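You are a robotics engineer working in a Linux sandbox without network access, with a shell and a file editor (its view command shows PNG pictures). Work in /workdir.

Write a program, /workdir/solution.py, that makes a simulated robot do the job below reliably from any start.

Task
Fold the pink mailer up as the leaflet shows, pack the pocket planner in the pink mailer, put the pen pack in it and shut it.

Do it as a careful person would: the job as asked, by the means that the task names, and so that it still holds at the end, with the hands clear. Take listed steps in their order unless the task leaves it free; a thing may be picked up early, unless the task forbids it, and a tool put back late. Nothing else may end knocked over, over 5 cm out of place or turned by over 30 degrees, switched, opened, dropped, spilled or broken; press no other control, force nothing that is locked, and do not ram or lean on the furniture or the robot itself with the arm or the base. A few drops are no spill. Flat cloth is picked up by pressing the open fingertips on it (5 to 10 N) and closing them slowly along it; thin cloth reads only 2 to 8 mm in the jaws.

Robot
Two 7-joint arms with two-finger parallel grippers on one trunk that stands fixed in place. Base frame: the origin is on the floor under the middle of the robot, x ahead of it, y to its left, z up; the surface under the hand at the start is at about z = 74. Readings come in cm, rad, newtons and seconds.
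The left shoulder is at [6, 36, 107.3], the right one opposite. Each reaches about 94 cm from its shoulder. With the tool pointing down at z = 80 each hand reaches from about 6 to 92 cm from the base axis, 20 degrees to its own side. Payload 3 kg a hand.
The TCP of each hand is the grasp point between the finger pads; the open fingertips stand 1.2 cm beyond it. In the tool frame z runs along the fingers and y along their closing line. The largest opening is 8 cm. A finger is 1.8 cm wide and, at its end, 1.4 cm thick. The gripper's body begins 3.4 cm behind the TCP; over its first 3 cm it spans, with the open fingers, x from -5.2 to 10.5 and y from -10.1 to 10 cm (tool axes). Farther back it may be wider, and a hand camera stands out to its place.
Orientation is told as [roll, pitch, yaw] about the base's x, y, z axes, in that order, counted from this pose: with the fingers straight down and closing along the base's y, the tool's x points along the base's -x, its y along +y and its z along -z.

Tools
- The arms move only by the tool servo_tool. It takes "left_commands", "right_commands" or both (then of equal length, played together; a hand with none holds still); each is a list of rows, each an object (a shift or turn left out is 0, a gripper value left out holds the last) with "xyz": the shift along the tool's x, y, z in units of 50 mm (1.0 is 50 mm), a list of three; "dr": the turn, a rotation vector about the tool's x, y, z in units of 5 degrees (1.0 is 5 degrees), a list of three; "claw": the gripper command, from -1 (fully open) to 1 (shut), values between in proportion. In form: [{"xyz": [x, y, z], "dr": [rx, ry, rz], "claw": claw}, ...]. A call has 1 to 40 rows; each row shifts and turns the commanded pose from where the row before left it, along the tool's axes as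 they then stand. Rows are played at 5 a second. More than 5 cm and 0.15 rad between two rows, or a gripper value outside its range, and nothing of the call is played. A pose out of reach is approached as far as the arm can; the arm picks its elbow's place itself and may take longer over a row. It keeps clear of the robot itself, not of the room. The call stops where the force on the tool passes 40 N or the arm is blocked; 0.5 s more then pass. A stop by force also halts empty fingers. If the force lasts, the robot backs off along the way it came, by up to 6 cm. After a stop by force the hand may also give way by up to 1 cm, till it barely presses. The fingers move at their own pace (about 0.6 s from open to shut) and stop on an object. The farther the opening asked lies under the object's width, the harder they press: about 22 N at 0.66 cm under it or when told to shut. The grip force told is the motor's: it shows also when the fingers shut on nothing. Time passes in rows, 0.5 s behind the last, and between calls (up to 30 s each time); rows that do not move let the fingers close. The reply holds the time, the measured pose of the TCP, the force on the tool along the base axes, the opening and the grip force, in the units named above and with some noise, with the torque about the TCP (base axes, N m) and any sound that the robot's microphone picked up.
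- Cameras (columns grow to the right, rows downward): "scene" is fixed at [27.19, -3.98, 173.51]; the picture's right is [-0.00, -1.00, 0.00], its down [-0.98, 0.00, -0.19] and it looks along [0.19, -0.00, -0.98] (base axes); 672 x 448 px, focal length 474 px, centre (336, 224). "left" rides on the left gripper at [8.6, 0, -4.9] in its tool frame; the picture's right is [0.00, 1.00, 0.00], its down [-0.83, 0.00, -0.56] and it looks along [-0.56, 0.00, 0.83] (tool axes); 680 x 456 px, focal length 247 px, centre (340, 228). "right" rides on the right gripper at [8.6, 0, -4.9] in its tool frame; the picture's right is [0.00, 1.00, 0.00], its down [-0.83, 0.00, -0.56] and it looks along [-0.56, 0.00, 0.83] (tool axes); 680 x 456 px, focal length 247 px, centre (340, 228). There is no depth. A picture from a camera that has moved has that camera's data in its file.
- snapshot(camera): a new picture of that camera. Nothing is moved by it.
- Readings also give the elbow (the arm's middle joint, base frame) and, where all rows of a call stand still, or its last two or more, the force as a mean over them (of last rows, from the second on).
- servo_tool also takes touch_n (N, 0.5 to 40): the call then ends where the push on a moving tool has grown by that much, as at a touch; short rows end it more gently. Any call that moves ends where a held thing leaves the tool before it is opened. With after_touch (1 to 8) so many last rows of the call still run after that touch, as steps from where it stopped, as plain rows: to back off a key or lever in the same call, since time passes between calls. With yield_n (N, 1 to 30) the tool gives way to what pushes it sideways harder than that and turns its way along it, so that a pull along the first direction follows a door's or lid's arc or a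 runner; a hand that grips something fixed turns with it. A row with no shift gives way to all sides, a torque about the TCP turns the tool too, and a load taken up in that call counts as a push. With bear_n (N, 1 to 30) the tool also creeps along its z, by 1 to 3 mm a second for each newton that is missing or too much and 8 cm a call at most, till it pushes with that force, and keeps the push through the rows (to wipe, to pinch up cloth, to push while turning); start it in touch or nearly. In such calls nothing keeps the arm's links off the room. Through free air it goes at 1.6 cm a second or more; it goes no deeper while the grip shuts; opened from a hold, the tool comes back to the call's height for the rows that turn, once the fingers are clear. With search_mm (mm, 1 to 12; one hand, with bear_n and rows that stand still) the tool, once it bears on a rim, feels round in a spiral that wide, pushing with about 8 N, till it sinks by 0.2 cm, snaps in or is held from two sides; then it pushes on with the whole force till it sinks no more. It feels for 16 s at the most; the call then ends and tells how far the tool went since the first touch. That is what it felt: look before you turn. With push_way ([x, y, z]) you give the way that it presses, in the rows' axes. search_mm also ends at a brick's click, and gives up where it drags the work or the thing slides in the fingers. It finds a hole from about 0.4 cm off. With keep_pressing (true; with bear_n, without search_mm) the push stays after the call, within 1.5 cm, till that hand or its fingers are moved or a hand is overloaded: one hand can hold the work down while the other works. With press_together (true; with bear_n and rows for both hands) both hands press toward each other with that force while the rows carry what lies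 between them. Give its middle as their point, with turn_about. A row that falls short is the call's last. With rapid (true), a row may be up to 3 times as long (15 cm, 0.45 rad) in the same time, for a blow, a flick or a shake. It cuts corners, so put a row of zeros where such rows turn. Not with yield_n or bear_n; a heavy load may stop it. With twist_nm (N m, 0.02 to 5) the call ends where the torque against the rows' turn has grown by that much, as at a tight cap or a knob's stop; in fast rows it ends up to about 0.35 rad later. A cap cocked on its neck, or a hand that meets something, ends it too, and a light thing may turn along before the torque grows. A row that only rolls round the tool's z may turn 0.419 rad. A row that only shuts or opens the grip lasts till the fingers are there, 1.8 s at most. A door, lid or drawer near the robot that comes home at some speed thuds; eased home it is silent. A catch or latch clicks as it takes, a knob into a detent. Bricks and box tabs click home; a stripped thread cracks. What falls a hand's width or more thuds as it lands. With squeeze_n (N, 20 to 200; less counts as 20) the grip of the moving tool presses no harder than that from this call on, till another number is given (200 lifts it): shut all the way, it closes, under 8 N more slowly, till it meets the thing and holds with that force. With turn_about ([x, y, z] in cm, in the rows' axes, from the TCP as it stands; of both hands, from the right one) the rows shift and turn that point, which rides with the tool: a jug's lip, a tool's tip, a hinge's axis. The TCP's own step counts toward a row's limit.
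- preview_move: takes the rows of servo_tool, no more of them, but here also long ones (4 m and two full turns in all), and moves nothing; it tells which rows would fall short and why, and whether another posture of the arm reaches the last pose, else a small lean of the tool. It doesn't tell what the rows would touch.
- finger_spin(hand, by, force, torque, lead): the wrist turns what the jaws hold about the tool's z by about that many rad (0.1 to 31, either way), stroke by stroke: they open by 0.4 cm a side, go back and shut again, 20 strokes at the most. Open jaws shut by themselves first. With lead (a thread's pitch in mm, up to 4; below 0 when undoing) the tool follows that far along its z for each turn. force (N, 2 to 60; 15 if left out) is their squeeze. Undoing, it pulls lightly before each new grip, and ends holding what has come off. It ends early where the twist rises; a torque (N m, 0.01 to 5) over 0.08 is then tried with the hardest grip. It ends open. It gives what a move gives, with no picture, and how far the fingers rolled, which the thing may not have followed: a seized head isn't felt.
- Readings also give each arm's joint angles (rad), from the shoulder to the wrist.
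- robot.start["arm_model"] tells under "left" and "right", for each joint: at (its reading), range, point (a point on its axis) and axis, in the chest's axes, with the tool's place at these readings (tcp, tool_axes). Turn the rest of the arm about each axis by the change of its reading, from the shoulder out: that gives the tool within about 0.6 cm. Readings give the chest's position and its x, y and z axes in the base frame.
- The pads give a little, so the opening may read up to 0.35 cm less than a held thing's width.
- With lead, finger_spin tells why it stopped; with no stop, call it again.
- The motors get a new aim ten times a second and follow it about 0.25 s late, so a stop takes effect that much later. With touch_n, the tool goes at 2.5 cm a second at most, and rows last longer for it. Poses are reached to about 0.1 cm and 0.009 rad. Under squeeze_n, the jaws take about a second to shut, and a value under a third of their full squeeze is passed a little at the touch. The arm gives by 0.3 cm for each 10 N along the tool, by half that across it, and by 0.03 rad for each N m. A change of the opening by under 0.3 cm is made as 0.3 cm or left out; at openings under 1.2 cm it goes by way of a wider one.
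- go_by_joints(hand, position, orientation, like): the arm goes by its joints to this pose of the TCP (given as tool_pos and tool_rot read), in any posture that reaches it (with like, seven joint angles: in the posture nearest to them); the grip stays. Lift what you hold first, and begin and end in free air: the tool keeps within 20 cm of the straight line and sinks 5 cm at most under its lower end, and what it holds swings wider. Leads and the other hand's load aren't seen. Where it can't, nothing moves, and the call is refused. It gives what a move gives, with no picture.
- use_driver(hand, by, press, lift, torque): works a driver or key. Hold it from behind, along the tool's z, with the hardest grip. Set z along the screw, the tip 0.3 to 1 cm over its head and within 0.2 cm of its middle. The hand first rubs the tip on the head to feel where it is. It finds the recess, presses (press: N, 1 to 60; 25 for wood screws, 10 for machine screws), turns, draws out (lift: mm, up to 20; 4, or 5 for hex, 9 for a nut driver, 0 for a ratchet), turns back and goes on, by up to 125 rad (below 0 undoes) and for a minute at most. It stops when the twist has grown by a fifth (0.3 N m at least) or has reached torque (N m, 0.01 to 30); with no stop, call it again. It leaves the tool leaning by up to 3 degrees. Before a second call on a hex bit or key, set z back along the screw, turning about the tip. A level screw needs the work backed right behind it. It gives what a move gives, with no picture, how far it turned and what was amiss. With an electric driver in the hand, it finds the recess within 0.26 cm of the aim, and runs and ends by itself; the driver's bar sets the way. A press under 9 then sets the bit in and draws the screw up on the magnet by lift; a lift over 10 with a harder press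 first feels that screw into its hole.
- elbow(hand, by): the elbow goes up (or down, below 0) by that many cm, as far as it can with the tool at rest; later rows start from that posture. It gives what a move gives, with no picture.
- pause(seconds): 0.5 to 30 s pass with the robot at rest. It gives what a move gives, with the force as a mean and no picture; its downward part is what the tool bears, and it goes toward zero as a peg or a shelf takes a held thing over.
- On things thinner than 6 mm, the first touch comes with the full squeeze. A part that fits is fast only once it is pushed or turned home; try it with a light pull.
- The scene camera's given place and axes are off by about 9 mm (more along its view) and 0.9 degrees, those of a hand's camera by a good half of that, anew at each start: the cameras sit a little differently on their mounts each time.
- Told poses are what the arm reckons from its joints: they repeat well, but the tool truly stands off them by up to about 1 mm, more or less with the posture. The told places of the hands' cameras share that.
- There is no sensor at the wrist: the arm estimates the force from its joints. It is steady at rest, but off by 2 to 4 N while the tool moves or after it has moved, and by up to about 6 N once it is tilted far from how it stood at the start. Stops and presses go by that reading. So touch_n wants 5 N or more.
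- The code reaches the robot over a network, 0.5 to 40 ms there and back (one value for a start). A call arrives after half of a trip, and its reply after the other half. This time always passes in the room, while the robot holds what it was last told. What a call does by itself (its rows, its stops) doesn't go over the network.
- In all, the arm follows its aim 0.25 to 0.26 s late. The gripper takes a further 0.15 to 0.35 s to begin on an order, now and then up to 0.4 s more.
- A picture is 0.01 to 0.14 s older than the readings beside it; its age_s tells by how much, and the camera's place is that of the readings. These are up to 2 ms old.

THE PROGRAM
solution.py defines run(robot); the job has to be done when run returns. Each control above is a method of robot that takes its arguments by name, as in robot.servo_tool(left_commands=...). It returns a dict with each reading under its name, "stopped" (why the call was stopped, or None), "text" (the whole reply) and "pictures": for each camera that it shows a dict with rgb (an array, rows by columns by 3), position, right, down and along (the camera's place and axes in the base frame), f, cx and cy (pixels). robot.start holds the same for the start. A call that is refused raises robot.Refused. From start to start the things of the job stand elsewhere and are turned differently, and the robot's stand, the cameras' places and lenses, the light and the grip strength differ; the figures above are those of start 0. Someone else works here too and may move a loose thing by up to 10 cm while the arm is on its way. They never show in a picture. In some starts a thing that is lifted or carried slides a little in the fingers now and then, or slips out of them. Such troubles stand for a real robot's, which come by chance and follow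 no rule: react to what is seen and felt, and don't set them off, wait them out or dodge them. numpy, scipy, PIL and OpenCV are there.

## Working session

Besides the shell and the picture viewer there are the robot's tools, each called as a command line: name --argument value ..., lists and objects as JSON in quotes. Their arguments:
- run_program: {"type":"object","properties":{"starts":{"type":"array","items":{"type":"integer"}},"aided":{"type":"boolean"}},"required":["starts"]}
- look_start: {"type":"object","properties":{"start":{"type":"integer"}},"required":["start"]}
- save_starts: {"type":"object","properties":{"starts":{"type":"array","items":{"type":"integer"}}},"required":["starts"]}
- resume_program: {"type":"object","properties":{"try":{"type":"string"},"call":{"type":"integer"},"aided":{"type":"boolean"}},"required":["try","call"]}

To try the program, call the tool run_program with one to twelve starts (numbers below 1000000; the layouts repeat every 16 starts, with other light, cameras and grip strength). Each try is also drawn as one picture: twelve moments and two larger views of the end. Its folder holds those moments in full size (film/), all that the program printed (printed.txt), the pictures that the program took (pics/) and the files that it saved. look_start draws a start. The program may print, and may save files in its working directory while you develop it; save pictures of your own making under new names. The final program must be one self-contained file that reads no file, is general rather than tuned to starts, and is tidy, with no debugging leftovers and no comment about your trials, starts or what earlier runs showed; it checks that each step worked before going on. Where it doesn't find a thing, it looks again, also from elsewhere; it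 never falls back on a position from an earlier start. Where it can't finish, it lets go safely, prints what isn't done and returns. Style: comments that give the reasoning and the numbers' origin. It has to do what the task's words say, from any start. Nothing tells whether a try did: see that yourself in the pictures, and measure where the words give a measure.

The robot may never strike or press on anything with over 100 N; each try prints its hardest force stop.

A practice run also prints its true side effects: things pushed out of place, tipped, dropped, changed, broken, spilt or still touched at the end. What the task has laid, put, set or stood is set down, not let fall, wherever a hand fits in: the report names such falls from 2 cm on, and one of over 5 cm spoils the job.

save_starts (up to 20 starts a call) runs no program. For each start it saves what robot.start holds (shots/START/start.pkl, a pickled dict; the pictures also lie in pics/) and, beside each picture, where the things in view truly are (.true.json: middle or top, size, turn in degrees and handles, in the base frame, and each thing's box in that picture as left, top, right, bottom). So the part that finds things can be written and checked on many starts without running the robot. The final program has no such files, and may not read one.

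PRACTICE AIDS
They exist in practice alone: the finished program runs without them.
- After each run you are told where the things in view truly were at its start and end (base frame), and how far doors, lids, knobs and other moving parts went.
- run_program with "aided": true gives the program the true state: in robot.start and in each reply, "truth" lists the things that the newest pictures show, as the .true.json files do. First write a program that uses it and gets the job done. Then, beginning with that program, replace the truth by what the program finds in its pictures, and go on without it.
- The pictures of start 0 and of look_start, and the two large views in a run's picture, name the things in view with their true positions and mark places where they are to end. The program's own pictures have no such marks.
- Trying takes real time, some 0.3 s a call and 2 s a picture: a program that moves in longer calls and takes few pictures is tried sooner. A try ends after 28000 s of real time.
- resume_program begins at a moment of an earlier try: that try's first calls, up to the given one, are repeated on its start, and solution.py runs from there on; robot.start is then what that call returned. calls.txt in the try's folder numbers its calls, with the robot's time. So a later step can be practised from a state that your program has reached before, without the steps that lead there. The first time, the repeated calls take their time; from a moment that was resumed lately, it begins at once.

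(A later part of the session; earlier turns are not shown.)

```bash
cd /workdir; cat p/d_arms.py p/e_worker.py
```

```text
# ---------------------------------------------------------------- moving

OWN = {'left': 1, 'right': -1}          # the side that is a hand's own, of the robot and of the mailer
OTHER = {'left': 'right', 'right': 'left'}
SHOULDER = {'left': V(6, 36, 107.3), 'right': V(6, -36, 107.3)}
ELBOW_OUT = {'left': 58, 'right': -38}  # y of an elbow that is kept out of the other arm's way
ELBOW_LIMIT = -39                       # the room's wall is close on the right: that elbow stays about as far in as its shoulder


def easy_heading(hand, place):
    """The camera's heading at which the last joint is in the middle of its range (a fit to the arm's model)."""
    return 180 - 50 * OWN[hand] + 1.3 * azimuth(place - SHOULDER[hand])


def twist(hand, waypoint):
    return abs(wrap(azimuth(waypoint[1][:, 0]) - easy_heading(hand, waypoint[0])))


def rotation_vector(matrix):
    return Rotation.from_matrix(matrix).as_rotvec(degrees=True)


class Arms:
    """Takes the hands through waypoints and keeps the newest reading."""

    def __init__(self, robot):
        self.robot, self.reading, self.model = robot, robot.start, robot.start['arm_model']
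        self.aim = {hand: self.pose(hand) for hand in HANDS}
        self.clicks = 0

    def call(self, tool, **arguments):
        try:
            self.reading = self.reading | getattr(self.robot, tool)(**arguments)
        except self.robot.Refused as refusal:
            raise Trouble(f'{tool} was refused: {refusal}') from None
        self.clicks += self.reading['text'].count('click')

    def pose(self, hand):
        return V(*self.reading[hand + '_tool_pos']), Rotation.from_euler('xyz', self.reading[hand + '_tool_rot']).as_matrix() @ DOWN

    def tip(self, hand, spot=(0, 0, 0)):
        place, tool = self.pose(hand)
        return place + tool @ (V(*spot) + V(0, 0, TIP))

    def gap(self, hand):
        return self.reading[hand + '_finger_gap']

    def load(self, hand):
        return self.reading[hand + '_wrist_force'][2]

    def pause(self, seconds):
        self.call('pause', seconds=seconds)

    def go(self, ways, step=4., turn=7.4, hold=0, loose=False, **options):
        """Straight through the waypoints, in rows of at most step and turn, and hold more rows at rest.

        Two hands keep pace with each other. A stop is trouble, unless the move is loose."""
        poses, rows = {hand: self.aim[hand] for hand in ways}, []
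        for goals in zip(*ways.values()):
            legs = {hand: (place - poses[hand][0], rotation_vector(poses[hand][1].T @ tool), gap)
                    for hand, (place, tool, gap) in zip(ways, goals)}
            count = int(np.ceil(max(1, *(max(np.linalg.norm(shift) / step, np.linalg.norm(spin) / turn) - 1e-6
                                         for shift, spin, _ in legs.values()))))
            for _ in range(count):
                row = {}
                for hand, (shift, spin, gap) in legs.items():
                    place, tool = poses[hand]
                    row[hand] = {'xyz': list(tool.T @ shift / count / 5), 'dr': list(spin / count / 5)}
                    if gap is not None:
                        row[hand]['claw'] = float(1 - gap / 4)
                    poses[hand] = place + shift / count, tool @ turned(spin / count)
                rows.append((row, dict(poses)))
        rows += [({hand: {} for hand in ways}, poses)] * hold
        for first in range(0, len(rows), 40):
            part = rows[first:first + 40]
            self.call('servo_tool', **{hand + '_commands': [row[hand] for row, _ in part] for hand in ways}, **options)
            self.aim.update(part[-1][1])
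            if self.reading['stopped'] or 'out of reach' in self.reading['text']:
                self.aim.update({hand: self.pose(hand) for hand in ways})
                if not loose:
                    raise Trouble(self.reading['stopped'] or 'a pose is out of reach')
                break

    def move(self, hand, *way, **options):
        self.go({hand: way}, **options)

    def shifted(self, hand, up=0, back=0, gap=None):
        """Waypoint above the present one, or behind it along the fingers."""
        place, tool = self.aim[hand]
        return place + V(0, 0, up) - back * tool[:, 2], tool, gap

    def press(self, hand, at, force):
        """Comes down till the hand bears this force; at(up) is its waypoint so far above where it should touch.

        The arm gives .03 cm to a newton along the fingers and half that across them."""
        self.move(hand, at(.8), hold=3)
        give, free, depth, missing = .015 * (1 + self.aim[hand][1][2, 2] ** 2), self.load(hand), 0, force
        for _ in range(6):
            depth += give * min(missing, 17)
            self.move(hand, at(-depth), step=.3, hold=3)
            missing = force - (self.load(hand) - free)
            if missing < 3:
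                return
        raise Trouble(f'the {hand} hand finds nothing to press on')

    def forward(self, hand, joints):
        """TCP, tool axes and elbow at these joint angles."""
        arm, matrix, shift = self.model[hand], V(*self.reading['chest axes']).T, V(*self.reading['chest position'])
        turns = Rotation.from_rotvec(V(*arm['axis']) * (joints - arm['at'])[:, None]).as_matrix()
        points = []
        for turn, point in zip(turns, V(*arm['point'])):
            points.append(shift + matrix @ point)
            shift, matrix = points[-1] - matrix @ turn @ point, matrix @ turn
        return shift + matrix @ arm['tcp'], matrix @ V(*arm['tool_axes']).T, points[3]

    def posture(self, hand, place, tool, out=False, near=None):
        """Joint angles for a pose, away from their limits: with the elbow upright or out, or close to near."""
        low, high = V(*self.model[hand]['range']).T

        def misfit(joints):
            at, matrix, elbow = self.forward(hand, joints)
            wish = .5 * (joints - near) if near is not None else .04 * (elbow[1] - ELBOW_OUT[hand]) if out else .3 * joints[2]
            return np.r_[2 * (at - place), rotation_vector(matrix @ tool.T), wish, ((2 * joints - low - high) / (high - low)) ** 9,
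                         .3 * max(0, ELBOW_LIMIT - elbow[1]), .05 * joints[[0, 2, 4]]]

        # The search starts from an arm that points at the wrist, with the last joint in each third of its range.
        facing = -np.radians(azimuth(place - 20 * tool[:, 2] - SHOULDER[hand]))
        swing = out * {'left': 1.2, 'right': .5}[hand]
        seeds = [near] if near is not None else [V(facing - swing, .5, swing, 1.9, 0, 1, last) for last in (-2.5, -.8, .9)]
        fits = [least_squares(misfit, np.clip(seed, low + .1, high - .1), bounds=(low + .05, high - .05), max_nfev=40, ftol=1e-4)
                for seed in seeds]
        return min(fits, key=lambda result: result.cost).x

    def by_joints(self, hand, place, tool, joints, loose):
        """Goes into a posture. Where the joints' way would bow over 3.5 cm off the straight line, it is split."""
        start, middle = self.aim[hand][0], (V(*self.reading[hand + '_joint angles']) + joints) / 2
        at, matrix, _ = self.forward(hand, middle)
        line = place - start
        on_line = start + line * np.clip((at - start) @ line / (line @ line + 1), .3, .7)
        if np.linalg.norm(at - on_line) > 3.5 and np.abs(joints - middle).max() > .15:
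            self.by_joints(hand, on_line, matrix, self.posture(hand, on_line, matrix, near=middle), loose)
            return self.by_joints(hand, place, tool, joints, loose)
        try:
            self.call('go_by_joints', hand=hand, position=list(place), like=list(joints),
                      orientation=list(Rotation.from_matrix(tool @ DOWN).as_euler('xyz')))
        except Trouble:     # it wants more room round the robot than rows do
            return self.move(hand, (place, tool, None), loose=loose)
        self.aim[hand] = self.pose(hand) if self.reading['stopped'] else (place, tool)
        if self.reading['stopped']:
            raise Trouble(self.reading['stopped'])

    def travel(self, hand, waypoint, out=False, loose=False):
        """Through free air into a chosen posture, since rows alone let the joints drift into their limits."""
        place, tool, gap = waypoint
        self.by_joints(hand, place, tool, self.posture(hand, place, tool, out), loose)
        if gap is not None and abs(gap - self.gap(hand)) > .2:
            self.move(hand, self.shifted(hand, gap=gap), loose=True)

    def elbow_out(self, hand):
        height = self.forward(hand, self.posture(hand, *self.aim[hand], out=True))[2][2]
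        self.call('elbow', hand=hand, by=float(height - self.reading[hand + '_elbow'][2]))


# ---------------------------------------------------------------- looking

MIDDLE = V(0, 4.5, 0)                   # of the flat blank, which lies within 23 cm of this point
CAMERA = V(8.6, 0, -4.9 - TIP)          # from between the fingertips
GAZE = 24                               # between the fingers and the middle of what the camera sees beside them
WORLD = on_table(0, 0)


def watch(frame, target, heading, tilt, distance):
    """Waypoint for a look at target, from this heading and tilt off the vertical."""
    return frame(target, axes(heading, tilt - GAZE), 8, CAMERA + distance * V(-sin(GAZE), 0, cos(GAZE)))


class Worker(Arms):
    """The arms, with what is known of the cameras, the mailer and the place to work at."""

    def __init__(self, robot):
        super().__init__(robot)
        self.mounts = {hand: np.zeros(6) for hand in HANDS}
        self.state = {}
        self.depth = self.left = None   # the bare table's far end, and the y at which the blank is worked
        self.holder = None              # the hand that grips the front wall

    @property
    def box(self):
        return on_table(self.state['x'], self.state['y'], self.state['yaw'])

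    def side(self, hand):
        """The mailer's frame, mirrored so that x points to the hand's side."""
        return self.box.side(OWN[hand])

    def angle(self, panel):
        return self.state.get(panel, 0)

    def view(self, hand):
        self.call('snapshot', camera=hand)
        blocks = []
        for each in HANDS:
            (place, tool), (fingers, body) = self.pose(each), hand_blocks(self.gap(each))
            blocks += [corners @ tool.T + place for corners in (fingers if each == hand else fingers + body)]
        return View(self.reading['pictures'][hand], self.mounts[hand], blocks)

    def park(self, hand):
        """Up and out to the hand's own side, where it hides nothing."""
        self.travel(hand, WORLD((45, 8 + 38 * OWN[hand], 30), axes(180), 8))

    def over_blank(self, hand, turn, tilt, across=0):
        line = (self.box.point(MIDDLE) - SHOULDER[hand]) * (1, 1, 0)
        middle = SHOULDER[hand] * (1, 1, 0) + line * min(1, 64 / np.linalg.norm(line))      # within easy reach
        heading = easy_heading(hand, middle) + turn
        return watch(WORLD, middle + Rz(heading) @ V(0, across, 0), heading, tilt, 34)

    def lookouts(self, hand):
        """Places to see the mailer from. The raised lid is seen from the side and front, so that the leaflet's pink
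        drawings aren't behind it. Only a low view shows whether a shut lid is level with the walls."""
        if self.angle('back') <= 30:
            return [self.over_blank(hand, *shot) for shot in ((0, 24), (50, 35), (-50, 35))]
        if self.angle('lid') > 75 and hand == 'left':
            return [watch(self.box, (0, 0, 6), heading, 72, 32) for heading in (25, 0, 45)]
        return [watch(self.side(hand), (0, 2, 8), heading, tilt, 36) for heading, tilt in ((-20, 56), (10, 45), (-40, 50))]

    def look(self, *hands, panels=()):
        """Finds the mailer and the angles of these panels again, from one lookout of each hand after another."""
        views = []
        for number in range(3):
            for hand in hands:
                self.travel(hand, self.lookouts(hand)[number], out=self.angle('back') > 30, loose=True)
            views += [self.view(hand) for hand in hands]
            if self.recognise(views, panels):
                return
        raise Trouble('the mailer is not to be seen as it should be')

    def recognise(self, views, panels=()):
        """Fits the mailer where it was, and else where the newest views have most pink."""
        fits = [fit_mailer(views, self.state, panels)]
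        for view in views[-2:]:
            if max(agreement for _, agreement in fits) < .8:
                patch = largest_patch((view.shares['pink'] > .5) & view.clear)
                moved = search(view, MAILER, self.state, patch, self.state['yaw'] + np.arange(-60, 61, 10))
                fits.append(fit_mailer(views, moved, panels))
        state, self.agreement = max(fits, key=lambda entry: entry[1])
        if self.agreement > .68:
            self.state = state
        return self.agreement > .68

    def confirm(self, *hands):
        """A last look from where the hands are, as the mailer may have been moved while they came."""
        state, self.agreement = fit([self.view(hand) for hand in hands], MAILER, self.state, PLACE, (10, 5, 4))
        if self.agreement < .5 or np.abs(MAILER.corners(state) - MAILER.corners(self.state)).max() > 1.2:
            raise Trouble('the mailer has moved')
        if self.angle('back') <= 30:    # such close views are good enough for the flat blank only
            self.state = state

    def find_blank(self):
        """Looks straight down on the table before the robot, then on its parts. Returns the view that shows the blank."""
        for spot in ((55, 10, 0), (55, 25, 0), (50, -2, 0), (65, 12, 0)):
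            self.travel('left', watch(WORLD, spot, 180, 8, 40))
            view = self.view('left')
            patch = largest_patch((view.shares['pink'] > .5) & view.clear)
            if patch.sum() > 5000:
                state = fit([view], MAILER, search(view, MAILER, self.state, patch, range(0, 360, 10)), PLACE)[0]
                if overlap(view, MAILER, state, patch) > .85:
                    self.state = state
                    return view
        raise Trouble('the mailer is not to be found')

    def calibrate(self):
        """Views of the blank tell how the cameras sit on their mounts: as told, they put it up to 1.3 cm off. A step
        sideways shows a mount's turn, and views from different sides show its shift."""
        views = []
        for hand in HANDS:
            for shot in ((0, 24, 14), (0, 24, -14), (50, 35), (0, 52), (-50, 35)):
                self.travel(hand, self.over_blank(hand, *shot))
                views.append(self.view(hand))
            self.park(hand)
        state, agreement = fit(views, MAILER, self.state, PLACE, (20, 10, 5, 4, 4), list(self.mounts.values()))
        if agreement < .82:
            self.mounts = {hand: np.zeros(6) for hand in HANDS}
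            raise Trouble('the views of the blank disagree')
        self.state = state

    def find_item(self, item):
        """Looks over the table to the right of the mailer, then round about. What lies inside the mailer doesn't count."""
        for spot in ((56, -28, 0), (48, -16, 0), (66, -16, 0), (44, -36, 0), (68, -36, 0), (66, 2, 0)):
            self.travel('right', watch(WORLD, spot, 210, 15, 34), loose=True)
            state = spot_item(self.view('right'), item, TABLE + .35)    # on the tray's floor
            if state and (np.abs(self.box.local(item.frame(state).origin)[:2]) > (SIDE, END)).any():
                return state
        raise Trouble(f'the {item.name} is not to be found')
```

```bash
cd /workdir; cat p/f_walls.py
```

```text
# ---------------------------------------------------------------- the flat blank
# A crease springs back by 35 to 55 degrees, more the farther it is bent, and eases while it is held. So every panel is
# bent well past where it is to stay and kept there for some seconds.
# A finger is 1.8 wide and 1.4 thick, which gives the .9 and .7 in the moves below. The arm gives 1 cm to 25 N.

# The blank is worked with its front wall toward the left hand, and the box with its front away from the robot: each hand
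# then has one side to itself, and the lid leans back toward the robot, clear of the leaflet.
FLAT_YAW, WALL_YAW, PACK_YAW = 178, 97, 90
TOE = V(-.9, 0, 0)      # the edge of the fingertips that faces away from the camera


def survey(bot):
    """Sets the cameras right and sees how much room the leaflet and the items' tray leave."""
    bot.park('right')
    bot.depth = free_depth(bot.find_blank())
    bot.calibrate()
    tray = np.mean([bot.find_item(item)['y'] for item in (PLANNER, PENS)])
    bot.left = np.clip(tray + 41.5, 18, 22)     # the blank's radius, the tray's, and room for the right hand's camera


def site(bot, room, inward=0):
    """Where to work: 55 cm out suits both arms, if that leaves this much room before the leaflet."""
    return V(min(55, bot.depth - room), bot.left - inward)


def flat_site(bot, yaw, *touched):
    """The blank's frame at the site: its edge 2 cm from the leaflet at least, and the spots that a hand touches 9 cm."""
    ahead = [MAILER.corners({'x': 0, 'y': 0, 'yaw': yaw})[:, 0].max() + 2] + [(Rz(yaw) @ spot)[0] + 9 for spot in touched]
    return on_table(*site(bot, max(ahead) - (Rz(yaw) @ MIDDLE)[0]), yaw).child(-MIDDLE)


def expect(bot, panel, low, high):
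    if not low <= bot.angle(panel) <= high:
        raise Trouble(f'{panel} stands at {bot.angle(panel):.0f} degrees')


def slide_blank(bot, turn):
    """One stroke: the shut hands stand in two opposite notches of the blank, bring it to the site and turn it there."""
    yaw, strokes = bot.state['yaw'], []
    for s in (1, -1):
        notches = V(-14.6 * s, -7.2, 0), V(8.85 * s, 22.7, 0)   # beside a front ear and beside the tuck, 3 mm clear
        for left, right in (notches, notches[::-1]):
            # Beyond these slants of the line between the hands, one arm comes in the other's way.
            slant = wrap(yaw + azimuth(left - right) - 90)
            part = np.clip(slant + turn, -68, 45) - slant
            if -72 <= slant <= 49:
                strokes.append((abs(part) - .05 * abs(slant + part + 10), part, {'left': left, 'right': right}))
    _, part, notch = max(strokes, key=lambda stroke: stroke[0])
    frames = [bot.box] + [flat_site(bot, yaw + angle, *notch.values()) for angle in span(0, part, 5)]
    heading = {hand: min((0, 180), key=lambda choice: max(twist(hand, frame(notch[hand], axes(choice))) for frame in frames))
               for hand in HANDS}

    def standing(hand, frame, height, out):
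        # Upright, a hand reaches 80 cm from its shoulder; leaning back toward it, 8 cm more.
        line = frame.local(SHOULDER[hand]) - notch[hand]
        tool = axes(heading[hand], np.clip(2 * (np.hypot(*line[:2]) - 72), 0, 24), azimuth(line))
        height += level[hand] + np.linalg.norm(tool[2, :2] * (.9, 1.3))     # of the middle above the tips' rounded rim
        return frame(notch[hand] + out * np.sign(notch[hand]) + V(0, 0, height), tool, 0)

    def both(frames, height, out=0):
        return {hand: [standing(hand, frame, height, out) for frame in frames] for hand in HANDS}

    level = dict.fromkeys(HANDS, 0)
    for hand in HANDS:
        bot.travel(hand, both(frames[:1], 12)[hand][0])
    bot.confirm(*HANDS)
    frames[0] = bot.box
    # Between jamming on the table and riding over the board lie less than 2 mm, which is as much as an arm's own error.
    # So the hands feel for the table first, and slowly, as it is hard.
    bot.go(both(frames[:1], 1))
    bot.go(both(frames[:1], .25), step=.4)
    for hand in HANDS:
        below = standing(hand, frames[0], -.25, 0)
        bot.move(hand, below, step=.06, touch_n=6, loose=True)
        level[hand] = np.clip(bot.pose(hand)[0][2] - below[0][2] - .25, -.18, .12)
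        bot.move(hand, standing(hand, frames[0], .11, 0))
    print('   level', bot.n, V(*level.values()), V(*map(bot.load, HANDS)))
    bot.go(both(frames[1:], .11), step=.7)
    bot.go(both(frames[-1:], .4, 1), step=.5)
    bot.go(both(frames[-1:], 12, 1))
    bot.state.update(x=frames[-1].origin[0], y=frames[-1].origin[1], yaw=yaw + part)


def lay_out(bot):
    for _ in range(6):
        bot.park('right')
        bot.look('left', panels=['front', 'back'])
        turn = wrap(FLAT_YAW - bot.state['yaw'])
        if bot.angle('back') > 30 or abs(turn) < 6 and np.linalg.norm(bot.box.origin - flat_site(bot, FLAT_YAW).origin) < 2.5:
            return
        slide_blank(bot, turn)
    raise Trouble('the blank does not come to the site')


def hold_down(bot, spot, lean, force):
    """The open right hand presses the blank on the table, leaning away from where the left one works."""
    tool, place = axes(90, lean), V(*spot, BOARD + .9 * sin(lean))
    bot.move('right', bot.box(place + V(0, 0, 8), tool, 6))
    bot.press('right', lambda up: bot.box(place + V(0, 0, up), tool), force)


def lift_edge(bot):
    """Gets a finger under the front wall. One finger presses against the cut edge, which is all that friction needs to
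    raise it by a centimetre. The hand then swivels, so that the other finger, which stands lower, takes the edge on.
    A finger's side holds the edge only at its very tip or above its bevel, .9 up."""
    hinge, width, bite, gap, lower = bot.box.child((0, -END, 0)), 5.75, .4, 6.5, .8
    pusher, lifter = TOE - V(0, gap / 2 + .7, 0), TOE + V(0, gap / 2 + .7, -lower)

    def at(finger, angle, radius, up, roll, swivel, lean=-12):
        place = V(-finger[1], -radius * cos(angle), radius * sin(angle) + up)
        return hinge(place, Rz(swivel) @ Ry(-roll) @ axes(-90, lean), gap, finger)

    first, radius, sag, roll = np.degrees(1.08 / width), width, 0, np.degrees(lower / (gap + 1.4))
    if bot.angle('front') > first + 2:      # it stands high enough already
        bot.move('left', *[at(lifter, first, width + 2, up, roll, -2) for up in (5, 0)])
    else:
        bot.move('left', *[at(pusher, 0, width + .6, up, -4, 6) for up in (3, .5)])
        bot.move('left', at(pusher, 0, width + .6, -.1, -4, 6), at(pusher, 0, width - bite, -.05, -4, 6), step=.25)
        bot.move('left', *[at(pusher, 8 * t, width - bite, 0, 5 * t - 4, 6) for t in (.25, .5, .75, 1)])
        # Where the finger has come to tells the edge's true radius, and how far the arm sags under its load.
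        reached = hinge.local(bot.tip('left', pusher))
        radius, sag = np.hypot(*reached[1:]) - bite - .08, (width - bite) * sin(8) - reached[2]
        bot.move('left', *[at(pusher, first, radius, sag, *key) for key in ((1, 6), (roll, 6), (roll, 3), (roll, 1), (roll, -1))])
    way = []
    for angle in span(first, 55, 2.5):
        fade = np.interp(angle, (30, 50), (1, 0))
        way.append(at(lifter, angle, radius + np.interp(angle, (25, 45), (-.15, .15)), sag * fade, roll * fade,
                      np.interp(angle, (first, first + 6), (-2, -9)) * fade, np.interp(angle, (20, 55), (-12, 40))))
    bot.move('left', *way, turn=5.2)


def raise_front(bot):
    def behind_wall(first, last):
        return [bot.box((0, -END - 4.8 * cos(a) - HALF * sin(a), HALF + 4.8 * sin(a) - HALF * cos(a)), axes(-90, 40), None, TOE)
                for a in span(first, last, 5)]

    lay_out(bot)
    if bot.angle('front') > 58 or bot.angle('back') > 30:
        return
    bot.travel('left', bot.box((0, -20, 15), axes(-90), 6.5))
    bot.travel('right', bot.box((0, 10, 15), axes(90)))
    bot.confirm('left')
    hold_down(bot, (0, 2.5), 22, 28)
    bot.confirm('left')
    lift_edge(bot)
    bot.move('left', *behind_wall(60, 125))
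    bot.pause(3)
    bot.move('left', *behind_wall(120, 65), bot.box((0, -6, 9), axes(-90, 20)), bot.box((0, -14, 16), axes(-90)))
    bot.move('right', bot.shifted('right', 1.5), bot.shifted('right', 8), bot.box((0, 10, 15), axes(90)), step=2)
    bot.park('right')
    bot.state['front'] = 75
    bot.look('left', panels=['front'])
    expect(bot, 'front', 58, 100)


# ---------------------------------------------------------------- holding the mailer by its front wall

def on_wall(side, gap=None, out=0, wall=90, lean=25, height=3.25):
    """The grip on the front wall: off its middle and leaning outward, which leaves the other side to the other hand."""
    tool = axes(0, lean)
    return side.child((5, -END, HALF), Rx(90 - wall))(V(0, 0, height) - out * tool[:, 2], tool, gap)


def check_board(bot, hand):
    if not BOARD - .15 < bot.gap(hand) < BOARD + .2:
        raise Trouble(f'the {hand} hand does not hold the board')


def pinch(bot, hand):
    bot.move(hand, bot.shifted(hand, gap=0), hold=3)
    check_board(bot, hand)


def let_go(bot, gap=2.5):
    hand, bot.holder = bot.holder, None
    bot.move(hand, bot.shifted(hand, gap=gap), hold=2, loose=True)
    bot.move(hand, bot.shifted(hand, back=6), (bot.side(hand).point((19, -6, 16)), bot.aim[hand][1], None))


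def take_hold(bot, hand):
    """This hand grips the front wall, and then the other one lets go of it."""
    if bot.holder == hand:
        return
    bot.look(hand, *[OTHER[hand]] * (not bot.holder), panels=['back', 'lid', *['front'] * (not bot.holder)])
    side, wall = bot.side(hand), bot.angle('front')
    bot.travel(hand, on_wall(side, 2.5 if bot.holder else 4, 16, wall), out=True)
    bot.move(hand, on_wall(side, None, 0, wall), step=2.5)
    pinch(bot, hand)
    if bot.holder:
        let_go(bot)
    bot.holder = hand
    bot.move(hand, on_wall(side))
    bot.state['front'] = 90


def carry(bot, place, yaw):
    """The holder slides the mailer to another place."""
    start, (tcp, tool) = bot.box, bot.aim[bot.holder]
    first, goal = V(*[bot.state[key] for key in PLACE]), V(*place, yaw)
    goal[2] = first[2] + wrap(yaw - first[2])
    way = []
    for t, up in [(t, .4) for t in span(0, 1, .2)] + [(1, 0)]:
        frame = on_table(*(first + (goal - first) * t))
        way.append((frame.point(start.local(tcp) + V(0, 0, up)), frame.matrix @ start.matrix.T @ tool, None))
    bot.move(bot.holder, *way, step=2.5)
    check_board(bot, bot.holder)
    bot.state.update(zip(PLACE, goal))


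def raise_back(bot):
    """The right hand holds the lid down while the left one swings the floor up by the front wall, and on over the back
    wall once the right hand has gone. When the floor comes down again, back wall and lid rise."""
    def swung(back, front, slack, gap=None, out=0):
        # slack keeps the grip a little inside its circle, so that it doesn't drag the lid from under the right hand
        floor = box.child((0, END, HALF), Rx(-back)).child((0, slack - END, -HALF))
        return on_wall(floor, gap, out, front, 13, 2.5)

    def swing(*keys):
        bot.move('left', *[swung(*key) for key in blend(keys, 5)])
        check_board(bot, 'left')

    raise_front(bot)    # only looks, unless a failed swing has left the front wall too flat to grip
    if bot.angle('back') > 30:
        return
    front = bot.angle('front')
    bot.travel('right', bot.box((3, 25, 15), axes(90)))
    box = bot.box
    bot.travel('left', swung(0, front, 0, 4, 8))
    bot.confirm('right')
    box = bot.box
    bot.move('left', swung(0, front, 0))
    pinch(bot, 'left')
    bot.holder = 'left'
    hold_down(bot, (1, 20.7), 20, 25)
    # The front wall folds out as the floor rises, so that the hand stays above the table and within reach.
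    swing((0, front, 0), (10, 75, .3), (25, 70, .35), (45, 45, .3), (65, 10, .25), (95, -20, .25))
    bot.move('right', box((1, 21.5, 3.5), axes(90, 20)), box((1, 45, 14), axes(90, 20)))
    swing((95, -20, .25), (115, -10, .3), (137, -5, .35))
    bot.pause(8)
    swing((137, -5, .35), (100, 0, .1), (80, 15, 0), (40, 55, 0), (0, 90, 0))
    bot.state.update(front=90, back=70)
    carry(bot, site(bot, 21, 3), WALL_YAW)
    bot.look('right', panels=['back', 'lid'])
    expect(bot, 'back', 30, 100)


def crease_walls(bot):
    """Both walls still lean out, and so the corners of their ears would stick up and jam the side walls. The right hand
    pins the mailer by its flat side, and the left one pushes each wall far enough over to stay upright."""
    def pinning(up):
        return bot.side('right')((18.5, 0, BOARD + .9 * sin(10) + up), axes(0, 10), 7)

    def pushing(end, y, z, lean):
        return bot.box((-2.5, end * y, z), axes(90 * end, lean), 6, TOE)

    def behind(end, angle, radius, lean):
        # While the front wall lies flatter than the finger leans, the finger's side takes it by the edge.
        below = 1.2 * (angle < 90 - lean and end < 0)
        return pushing(end, END + (radius + below) * cos(angle) + HALF * sin(angle) - below * sin(lean),
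                       HALF + (radius + below) * sin(angle) - HALF * cos(angle) - below * cos(lean), lean)

    if not bot.holder:
        bot.look(*HANDS, panels=['front', 'back', 'lid'])
    bot.travel('right', pinning(12), out=True)
    bot.press('right', pinning, 27)
    if bot.holder:
        let_go(bot, 8)      # so wide that the wall comes to rest on the finger, and doesn't snap off it
    # At first the hand's body pushes the lid; the fingers take over low down before the lid's own crease would give.
    clear = END + 21.7 * cos(min(bot.angle('back'), 85)) + 3.8
    bot.travel('left', bot.box((14, 4, 27), axes(45), 6))
    bot.travel('left', pushing(1, clear, 24, 25))
    bot.move('left', pushing(1, clear, 8, 25))
    way = [behind(1, *key) for key in blend([(85, 7.5, 25), (105, 7.5, 25), (130, 5.5, 22), (150, 5, 12)], 5)]
    bot.move('left', *way, step=1.5)
    bot.pause(5)
    bot.move('left', *way[::-1], pushing(1, 12, 8, 25), step=1)
    bot.move('left', pushing(1, 12, 26, 25))
    bot.travel('left', pushing(-1, 11, 25, 10), out=True)
    way = [behind(-1, angle, 4.55, np.interp(angle, (80, 130), (10, 30))) for angle in span(20, 150, 5)]
    bot.move('left', *way)
    bot.pause(5)
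    bot.move('left', *way[:9:-1], pushing(-1, 9, 14, 10), bot.box((22, -8, 16), axes(-90, 10)))
    bot.move('right', pinning(1.5), pinning(12), step=2)
    bot.state.update({(ear, s): -8 for ear in ('front ear', 'back ear') for s in (1, -1)}, front=84, back=86)
    bot.look(*HANDS, panels=['front', 'back', 'lid'])
    expect(bot, 'front', 76, 105)
    expect(bot, 'back', 78, 100)


def ready(bot, hand, *panels):
    """Before this hand works on its side: the other one holds the mailer at the site, and it has been looked at."""
    take_hold(bot, OTHER[hand])
    bot.look(hand, panels=['back', 'lid', *panels])
    if np.linalg.norm(bot.box.origin[:2] - site(bot, 21, 3)) > 2 or abs(wrap(bot.state['yaw'] - WALL_YAW)) > 4:
        bot.park(hand)
        carry(bot, site(bot, 21, 3), WALL_YAW)
        bot.look(hand, panels=['back', 'lid', *panels])
    return bot.side(hand)


# ---------------------------------------------------------------- ears and side walls

def fold_ear(bot, hand, end):
    """The open hand's inner finger sweeps the ear (end: -1 front, 1 back) round; the other one passes outside the box.
    The lid's wing is right above a back ear, so there the hand reaches in from the side and then leans away from it."""
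    def behind(angle, out=0):
        heading = np.interp(angle, (-25, 15, 55), (0, -40, -90)) if end > 0 else -90
        tool = axes(heading, np.interp(angle, (50, 90), (35, 31)) if end > 0 else 0)
        along, inward = V(cos(angle), -end * sin(angle), 0), V(-sin(angle), -end * cos(angle), 0)
        clear = HALF + .9 * abs(sin(angle + heading)) + .7 * abs(cos(angle + heading))
        radius = np.interp(angle, (30, 90), (4, 3.7))
        return side(V(EAR_X, hinge, 2.8) + radius * along - clear * inward - out * tool[:, 2], tool, 8, V(0, 4.7, 0))

    wall = 'back' if end > 0 else 'front'
    ear = wall + ' ear', OWN[hand]
    side = ready(bot, hand, ear)
    hinge = end * (END + 2.8 / np.tan(np.radians(bot.angle(wall))))     # at the fingers' height
    first = -32 if end > 0 else max(bot.angle(ear), -5) - 15
    bot.travel(hand, behind(first, 11), out=True)
    bot.move(hand, *[behind(angle) for angle in span(first, 160, 7.5)])
    bot.pause(2)
    bot.move(hand, *[behind(angle) for angle in span(160, 62, 7.5)])
    bot.move(hand, bot.shifted(hand, up=8))
    bot.state[ear] = 90
    bot.look(hand, panels=['back', 'lid', ear])
    expect(bot, ear, 70, 115)


def right_back_wall(bot, hand, side):
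    """Folding the ears has pushed the back wall out, so that their corners stick up where the side wall's top is to lie.
    A finger draws the ear forward and down by its top edge, which is 5.6 high when the wall is upright."""
    way = [side((EAR_X, y, z), axes(-90, 35), 8, V(.9, 4.7, 0)) for y, z in ((2, 12), (3.6, 7.5), (3.6, 5.6), (2.6, 5), (2.1, 4.9))]
    bot.travel(hand, way[0], out=True)
    bot.move(hand, *way[1:], step=1)
    bot.pause(5)
    bot.move(hand, bot.shifted(hand, up=2), side((21, -2, 13), axes(-90, 20)))


def on_inner(outer, roll, radius):
    """Point on the inner wall's outer face; roll is the sum of the two creases at the side wall's top."""
    def toward(angle):
        return V(cos(angle), 0, sin(angle))

    return V(SIDE, 0, HALF) + WALL * toward(outer) + ROLL * toward(outer + roll / 2) + radius * toward(outer + roll) \
        + HALF * toward(outer + roll - 90)


def roll_side(bot, hand):
    """The holder tips the mailer so that a finger gets under the side's end. The finger lifts the side up and over the ears.
    Then one finger stays behind the outer wall, and the other one pushes the inner wall down and draws it in."""
    def tipped(angle):
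        return side.child((-rest, 0, 0), Ry(-angle)).child((rest, 0, 0))

    def finger(frame, place, lean, gap, edge=1.4):
        return frame(place, axes(-90 + .5 * max(lean - 10, 0), lean, 0), gap, V(0, gap / 2 + edge, 0))

    side, holder, reach = ready(bot, hand), OTHER[hand], 21.07
    first = not bot.angle(('outer', OWN[holder]))
    if first:
        right_back_wall(bot, hand, side)
    rest = SIDE + (WALL if first else HALF)     # the crease that the tipped mailer rests on
    tip = np.degrees(7 / (reach + rest))
    end = side.local(tipped(tip).point((reach, 0, 0)))
    bot.travel(hand, finger(side, end + V(2.5, 0, 9), 35, 0), out=True)
    bot.go({holder: [on_wall(tipped(tip).side(-1))], hand: [finger(side, end + V(2.5, 0, 5), 35, 0)]})
    check_board(bot, holder)
    bot.move(hand, finger(side, end + V(1.5, 0, -2.2), 35, 0), finger(side, end + V(-.9, 0, -2.2), 35, 0), step=1)
    keys = blend([(tip, 5, 0), (tip / 2, 25, 8), (0, 50, 20), (0, 75, 35)], 5)
    bot.go({holder: [on_wall(tipped(angle).side(-1)) for angle, _, _ in keys],
            hand: [finger(tipped(angle), on_inner(outer, roll, 4.4), np.interp(outer, (40, 75), (35, 10)), 0) for angle, outer, roll in keys]})
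    bot.move(hand, *[finger(side, on_inner(outer, roll, 4.4), lean, gap)
                     for outer, roll, lean, gap in blend([(75, 35, 10, 0), (90, 50, 0, 6), (90, 90, 0, 7)], 5)])
    if hand == 'right':
        bot.elbow_out(hand)
    way = []
    for down in span(0, 60, 7.5):
        place = on_inner(90, 90 + down, np.interp(down, (0, 30, 60), (3.4, 4.2, 3.7)))
        way.append(finger(side, place, 0, np.interp(down, (0, 45, 60), (7, 10.3 - place[0], 9.8 - place[0])) if down else 7, 0))
    bot.move(hand, *way[:5], step=.5)
    bot.move(hand, *way[5:], step=.5)
    check_board(bot, holder)
    latch_side(bot, hand, side)


def latch_side(bot, hand, side):
    """With the fingers astride the side wall, they pinch the inner wall in and the palm presses the top down, till both
    tabs have clicked into their slots."""
    def at(x, height, gap=None):
        return side((x, 0, height), axes(-90), gap)

    def work(*way, **options):
        bot.move(hand, *way, loose=True, **options)

    middle, goal = SIDE - ROLL / 2, bot.clicks + 2
    work(at(7.9, 2.8, 3.6), at(7.9, 2.7, 3), at(7.9, 2.6, 2.3), step=.3, hold=1)
    for low in (.9, .8, *[.7] * 7):
        work(at(8.3, 2.2, 1.5), at(middle, 2.2, .9), step=.15, hold=4)
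        work(at(middle, low), step=.3, hold=5)
        work(at(middle, low, 1.6), hold=3)
        work(at(middle, low - .1), hold=3)
        work(at(middle, 2.3, 2.3), step=.4)
        if bot.clicks >= goal:
            break
    bot.move(hand, at(middle, 9))
    bot.travel(hand, side((21, -5, 16), axes(-90)))
    bot.state.update({(panel, OWN[hand]): 90 for panel in ('outer', 'top', 'inner')}, back=89)
    if bot.clicks < goal:
        raise Trouble('the tabs have not clicked')
```

```bash
cd /workdir; cat p/g_lid.py p/h_run.py; cat mk.py
```

```text
# ---------------------------------------------------------------- wings and tuck

def on_lid(lid, radius, off=0):
    """Point on the lid, off toward its outer face."""
    return V(0, END - radius * sin(lid) + off * cos(lid), RIM + radius * cos(lid) + off * sin(lid))


def on_tuck(lid, tuck, radius, off=0):
    angle = lid + tuck
    return on_lid(lid, LID) + V(0, off * cos(angle) - radius * sin(angle), radius * cos(angle) + off * sin(angle))


def packing_site(bot):
    return on_table(site(bot, 21)[0], 5, PACK_YAW)


def set_for_packing(bot):
    """The box goes nearer to the tray, where the right hand has room on all sides of it."""
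    take_hold(bot, 'left')
    bot.park('right')
    carry(bot, packing_site(bot).origin[:2], PACK_YAW)
    let_go(bot)


def find_box(bot, *panels):
    """Looks at the box. If it has been moved off its site, both hands take it between them and slide it back."""
    def both(frame, out, up=0):
        return {hand: [frame.side(OWN[hand])((SIDE + HALF + out, 0, 4 + up), axes(0, 25), 6, TOE)] for hand in HANDS}

    bot.look(*HANDS, panels=panels)
    goal = packing_site(bot)
    if np.linalg.norm(goal.origin - bot.box.origin) > 3.5 or abs(wrap(bot.state['yaw'] - PACK_YAW)) > 8:
        for hand, way in both(bot.box, 6, 12).items():
            bot.travel(hand, *way, out=True)
        bot.go(both(bot.box, 1.5))
        bot.go(both(bot.box, -.1), step=.5)
        bot.go(both(goal, -.1), step=1, turn=2)
        bot.go(both(goal, 1.5))
        bot.go(both(goal, 6, 12))
        bot.state.update(x=goal.origin[0], y=goal.origin[1], yaw=PACK_YAW)
        bot.look(*HANDS, panels=panels)


def start_wings(bot):
    """Both hands pinch a wing. While one turns its wing in, the other one keeps the lid from giving way."""
    def at(hand, angle, gap=None, out=0):
        tool = Rz(-angle) @ axes(0, 45)
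        return bot.side(hand)(V(WING_X + 3.4 * cos(angle), END - 3.4 * sin(angle), 12.3) - out * tool[:, 2], tool, gap)

    find_box(bot, 'lid', *WINGS)
    if min(map(bot.angle, WINGS)) > 45:
        return
    for hand in HANDS:
        bot.travel(hand, at(hand, 0, 4, 10), out=True)
    bot.confirm(*HANDS)
    bot.go({hand: [at(hand, 0)] for hand in HANDS})
    bot.go({hand: [at(hand, 0, 0)] for hand in HANDS}, hold=3)
    for hand, back in zip(HANDS, (45, 60)):     # the left hand makes room for the right one's turn
        check_board(bot, hand)
        bot.move(hand, *[at(hand, angle) for angle in span(0, 110, 7)])
        bot.pause(3)
        bot.move(hand, *[at(hand, angle) for angle in span(110, back, 7)])
    bot.move('left', *[at('left', angle) for angle in span(45, 60, 7)])
    bot.go({hand: [at(hand, 60, 2.5)] for hand in HANDS}, hold=2, loose=True)
    bot.go({hand: [at(hand, 60, 2.5, 6), at(hand, 30, 2.5, 12)] for hand in HANDS})
    bot.state.update({wing: 60 for wing in WINGS})


def crease_wings(bot):
    """Each hand then closes on its wing and the lid's back, and so bends the wing far enough to stay a little past square.
    One that is 5 degrees short of it would land on the side wall when the lid comes down."""
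    def squeezing(angle):
        radius = np.interp(angle, (80, 100, 120), (3.8, 3.2, 3.8))
        front = END - radius * sin(angle) + HALF * cos(angle) + np.interp(angle, (70, 100), (1.4, 0))
        rear = front + 4.2 if angle <= 100 else np.interp(angle, (100, 115), (6.4, 5.55))
        return V(WING_X + radius * cos(angle) + HALF * sin(angle) + .38, (front + rear) / 2, 11.5), rear - front

    def both(angles, shift=V(0, 0, 0)):
        return {hand: [bot.side(hand)(place + shift, axes(0, 65), gap) for place, gap in map(squeezing, angles)] for hand in HANDS}

    find_box(bot, 'lid', *WINGS)
    away = both([40], V(8, 0, 4))
    for hand in HANDS:
        bot.travel(hand, away[hand][0], out=True)
    bot.confirm(*HANDS)
    bot.go(both([40, *span(45, 100, 7)]))
    bot.go(both(span(103, 120, 3)), loose=True)
    bot.go(both(span(123, 159, 3)), hold=2, loose=True)
    bot.pause(5)
    bot.go(both(span(154, 70, 4)), loose=True)
    bot.go(away)
    bot.state.update({wing: 94 for wing in WINGS})
    bot.look(*HANDS, panels=['lid', 'tuck', *WINGS])
    for wing in WINGS:
        expect(bot, wing, 85, 112)


WINGS = ('wing', 1), ('wing', -1)


def pinning(bot, up, out=0):
    """The left hand's lower finger edges on top of its side wall. It lies nearly level, so that the wing passes it."""
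    return bot.box((SIDE - ROLL / 2 + out, 0, RIM + HALF + up), axes(180, 72, 0), 6.2, TOE)


def pin(bot):
    bot.travel('left', pinning(bot, 9, 9), out=True)
    bot.move('left', pinning(bot, 3))
    bot.press('left', lambda up: pinning(bot, up), 24)


def unpin(bot):
    bot.move('left', pinning(bot, 1.5), pinning(bot, 9, 9), step=2.5)


def fold_tuck(bot):
    """The right hand pinches the tuck and turns it in, while it takes the lid back. So the lid stays open for packing."""
    def at(lid, tuck, gap=None, out=0):
        return bot.side('right')(on_tuck(lid, tuck, 2.2 + out) + V(1.5, 0, 0), Rx(lid + tuck) @ axes(0), gap)

    find_box(bot, 'lid', 'tuck')
    first = bot.angle('lid'), bot.angle('tuck')
    pin(bot)
    bot.travel('right', at(*first, 4, 8), out=True)
    bot.move('right', at(*first))
    pinch(bot, 'right')
    bot.move('right', *[at(*key) for key in blend([first, (-45, 50), (-90, 118)], 5)])
    bot.pause(3)
    bot.move('right', *[at(*key) for key in blend([(-90, 118), (-52, 68)], 5)])
    bot.move('right', at(-52, 68, 3), hold=2, loose=True)
    bot.move('right', at(-52, 68, 3, 9))
    unpin(bot)
    bot.state.update(lid=-51, tuck=66)
    bot.look(*HANDS, panels=['lid', 'tuck'])
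    expect(bot, 'tuck', 50, 85)
    expect(bot, 'lid', -70, -35)


# ---------------------------------------------------------------- packing

class Packing:
    """How one item goes in. The hand is wider than the box, so it takes the item near one end, grip from its middle, and
    holds it in at place with this pitch and roll. The item is let go with its lowest corner just above its ground."""

    def __init__(self, item, grip, place, pitch, roll, ground):
        self.item, self.place, self.pitch, self.roll, self.ground = item, place, pitch, roll, ground
        self.spot = V(-grip, 0, .5 * sin(pitch) - .1)

    def holding(self, frame, shift=(0, 0, 0), gap=None):
        """The right hand's waypoint that has the item at this frame, shifted in the base's axes."""
        return Frame(frame.origin + shift, frame.matrix)(self.spot, axes(180, self.pitch), gap)

    def is_held(self, bot):
        return abs(bot.gap('right') - self.item.size[1]) < .5 and bot.reading['right_grip_force'] > 5

    def check_grip(self, bot):
        if not self.is_held(bot):
            raise Trouble(f'the {self.item.name} is not in the hand')

    def is_in(self, bot):
        """Looks down into the box."""
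        bot.travel('right', watch(bot.side('right'), (0, 0, 2), -15, 20, 30), out=True)
        state = spot_item(bot.view('right'), self.item, TABLE + self.ground)
        return state and (np.abs(bot.box.local(self.item.frame(state).origin)[:2]) < (SIDE, END)).all()

    def lying(self, state):
        """The item's frame, turned so that the end to grip is the easier one."""
        if not state:
            raise Trouble(f'the {self.item.name} has moved')
        return min((self.item.frame(state | {'yaw': state['yaw'] + turn}) for turn in (0, 180)),
                   key=lambda frame: twist('right', self.holding(frame)))

    def pick_up(self, bot):
        """Returns where the item lay. It is seen again from close above, as it may have been moved while the hand came."""
        lying = self.lying(bot.find_item(self.item))
        bot.travel('right', self.holding(lying, (0, 0, 12), min(8, self.item.size[1] + 2.4)))
        for number in range(4):
            before, lying = lying, self.lying(spot_item(bot.view('right'), self.item, TABLE + .35))
            if number and np.linalg.norm(lying.origin - before.origin) < .6:
                break
            bot.move('right', self.holding(lying, (0, 0, 5)))
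        bot.move('right', self.holding(lying, (0, 0, 2.5)))
        bot.move('right', self.holding(lying), step=.4, touch_n=8)
        bot.move('right', self.holding(lying, gap=0), hold=4)
        return lying

    def put_back(self, bot, lying):
        """Lays the item down where it lay. If it droops, the tray turns it level again."""
        bot.move('right', bot.shifted('right', up=max(0, TABLE + 15 - bot.tip('right')[2])), loose=True)
        bot.move('right', self.holding(lying, (0, 0, 12)), step=2.5, loose=True)
        bot.move('right', self.holding(lying, (0, 0, .15)), step=.8, loose=True)

    def __call__(self, bot):
        find_box(bot, 'lid')
        if self.is_in(bot):
            return
        lying = self.pick_up(bot)
        try:
            self.put_in(bot, lying)
        except Trouble:
            if self.is_held(bot):
                self.put_back(bot, lying)
            raise
        if not self.is_in(bot):
            raise Trouble(f'the {self.item.name} does not lie in the box')

    def put_in(self, bot, lying):
        def above(x, y, up, gap=None):
            return self.holding(bot.box.child(self.place, Ry(self.pitch) @ Rx(self.roll)), bot.box.matrix @ (x, y, up), gap)

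        self.check_grip(bot)
        # It comes over the box's front corner, as the palm would meet the wing from the side.
        bot.move('right', self.holding(lying, (0, 0, 2)), self.holding(lying, (0, 0, 9)), above(-19, -5, 8), step=2.5)
        bot.look('left', panels=['lid'])
        self.check_grip(bot)
        matrix = bot.pose('right')[1] @ axes(180, self.pitch).T
        angle = droop(bot.view('right'), self.item, Frame(bot.tip('right') - matrix @ self.spot, matrix), self.spot)
        if angle > 16:      # the floor turns a slighter one back as the item comes down on it
            raise Trouble(f'the {self.item.name} has turned in the fingers')
        up = 7.5 + 9 * sin(angle)
        bot.move('right', above(-17, -5, up), above(-1, -4, up), above(0, 0, up), above(0, 0, 5), step=2.5)
        bot.move('right', above(0, 0, 2), above(0, 0, 0), step=.8)
        bot.move('right', above(0, 0, 0, self.item.size[1] + .7), hold=4, loose=True)
        bot.move('right', above(0, 0, 3), above(-2, 0, 14), step=2)


# ---------------------------------------------------------------- shutting

def raise_lid(bot):
    """A finger behind the lid bends it forward, so that it rests leaning a little over the box."""
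    def at(lid, up=0):
        place = on_lid(lid, 8.28, HALF) if lid > 0 else on_lid(lid, LID) + V(0, HALF, -np.interp(lid, (-50, 0), (1.2, 2.2)))
        return bot.side('right')(place + V(3, 0, up), axes(-90, np.interp(lid, (-30, -10), (-12, 0))), 0, -TOE)

    find_box(bot, 'lid', 'tuck')
    if bot.angle('lid') > -20:      # a wing has caught on a side wall
        crease_wings(bot)
    first = bot.angle('lid') - 17
    pin(bot)
    bot.travel('right', at(first, 12), out=True)
    bot.move('right', *[at(lid) for lid in span(first, 0, 7.5)])
    bot.move('right', *[at(lid) for lid in span(6, 62, 7)], touch_n=11)
    bot.pause(3)
    bot.move('right', *[at(lid) for lid in span(62, 10, 7.5)], at(10, 7), bot.side('right')((8, -8, 22), axes(-90)))
    unpin(bot)
    bot.state['lid'] = 22
    bot.look(*HANDS, panels=['lid', 'tuck'])
    expect(bot, 'lid', 10, 50)


def shut(bot):
    """The right hand comes down astride lid and tuck. Its front finger bends the tuck under and steers it in behind the
    front wall; its rear finger then presses the lid home. The left hand backs the box against the push."""
    def backing(out, up=0):
        return bot.box((2.6, END + HALF + out, 5.1 + up), axes(90, 38), 8, TOE)

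    def steering(lid, tuck, up=0):
        place = on_tuck(lid, tuck, np.interp(tuck, (90, 115), (4, 3.2)) if lid < 55 else 3.2, HALF)
        below = (on_lid(lid, 0, HALF) - place) @ V(0, cos(lid), sin(lid))
        tilt = max(4, np.degrees(np.arcsin(min(1, below / gap))) - lid)     # keeps the rear finger above the lid
        return bot.side('right')(place + V(2.5, 0, up), Rx(tilt) @ axes(0), gap, V(0, gap / 2, 0))

    def pressing(lid, radius, up=0):
        tool = Rx(np.interp(lid, (68, 80), (3, 0))) @ axes(0)
        return bot.side('right')(on_lid(lid, radius, HALF) + V(2.5, 0, up), tool, None, V(0, -gap / 2, 0))

    find_box(bot, 'lid', 'tuck')
    gap, lid, tuck = 5.5, bot.angle('lid'), bot.angle('tuck')
    bot.travel('left', backing(4, 12), out=True)
    bot.move('left', backing(1.5))
    bot.move('left', backing(0), step=.6)
    if lid > 66 and tuck > 80:      # the tuck is in already
        bot.travel('right', pressing(lid, 8.6, 8)[:2] + (gap,), out=True)
        bot.move('right', pressing(lid, 8.6, 1))
    else:
        bot.travel('right', steering(lid, tuck, 8), out=True)
        bot.move('right', steering(lid, tuck, 2))
        keys = [(lid, tuck - 6), (lid, tuck), *[(max(lid, angle), bend) for angle, bend in ((36, 80), (40, 90), (45, 105), (52, 117))]]
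        bot.move('right', *[steering(*key) for key in blend(keys, 4)], hold=2)
        bot.move('right', *[steering(*key) for key in blend([(52, 117), (62, 115), (68, 107)], 2)])
        bot.move('right', pressing(68, 5.5), pressing(72, 8.6), step=1, turn=4.6)
    bot.move('right', *[pressing(angle, 8.6) for angle in span(max(74, min(lid, 86)), 92, 3)], hold=2)
    bot.pause(5)
    bot.move('right', pressing(90, 8.6, 1), pressing(90, 8.6, 2), pressing(90, 14, 12))
    bot.move('left', backing(2), backing(4, 10))
    bot.state.update(lid=90, tuck=90)
    bot.look(*HANDS, panels=['lid', 'tuck'])
    expect(bot, 'lid', 86, 100)
    expect(bot, 'tuck', 80, 135)


# ---------------------------------------------------------------- the job

STEPS = [('finding the things', survey), ('raising the front wall', raise_front), ('raising the back wall', raise_back),
         ('creasing the walls', crease_walls),
         ('folding the left back ear', fold_ear, 'left', 1), ('folding the left front ear', fold_ear, 'left', -1),
         ('folding the right back ear', fold_ear, 'right', 1), ('folding the right front ear', fold_ear, 'right', -1),
         ('folding the left side wall', roll_side, 'left'), ('folding the right side wall', roll_side, 'right'),
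         ('setting the box by the tray', set_for_packing),
         ('bending the wings', start_wings), ('creasing the wings', crease_wings), ('folding the tuck', fold_tuck),
         ('packing the pocket planner', Packing(PLANNER, 3.8, (0, .45, 3.05), 17, 8, BOARD)),
         ('packing the pen pack', Packing(PENS, 3.3, (.3, .8, 3.6), 0, 13.5, BOARD + PLANNER.size[2])),
         ('raising the lid', raise_lid), ('shutting the lid', shut)]


def stand_back(bot):
    """Lets go of everything and draws both hands out along their fingers."""
    bot.holder = None
    for hand in HANDS:
        if bot.tip(hand)[2] < TABLE + 23:
            bot.move(hand, bot.shifted(hand, gap=min(8, bot.gap(hand) + 2)), hold=1, loose=True)
            bot.move(hand, bot.shifted(hand, back=7), step=1.5, loose=True)
            bot.move(hand, bot.shifted(hand, up=max(0, TABLE + 25 - bot.tip(hand)[2])), step=2.5, loose=True)


def run(robot):
    bot = Worker(robot)
    for number, (name, step, *arguments) in enumerate(STEPS):
        for _ in range(4):
            try:
                step(bot, *arguments)
                break
            except Trouble as trouble:
                print(f'Trouble while {name}: {trouble}.')
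                stand_back(bot)
        else:
            print('Not done:', ', '.join(left[0] for left in STEPS[number:]) + '.')
            return
    for hand in HANDS:
        bot.park(hand)
    print('The mailer is folded, packed and shut.')
"""mk.py [final] | mk.py KEY=VALUE ..."""
import sys,glob
s=''.join(open(f).read() for f in sorted(glob.glob('/workdir/p/*.py')))
if sys.argv[1:]!=['final']:
    o=dict(TRUTH=0,QUIET=0,VERBOSE=(),FIRST=None,LAST=None,COUNT=None,EXP=None,ONCE=0,FROM='*')
    for a in sys.argv[1:]: k,v=a.split('=',1); o[k]=eval(v)
    s+='\n'+''.join('%s = %r\n'%kv for kv in o.items())+open('/workdir/dev.py').read()+(open('/workdir/'+o['EXP']).read() if o['EXP'] else '')
open('/workdir/solution.py','w').write(s); compile(s,'s','exec'); print(len(s.split('\n')),'lines')
```

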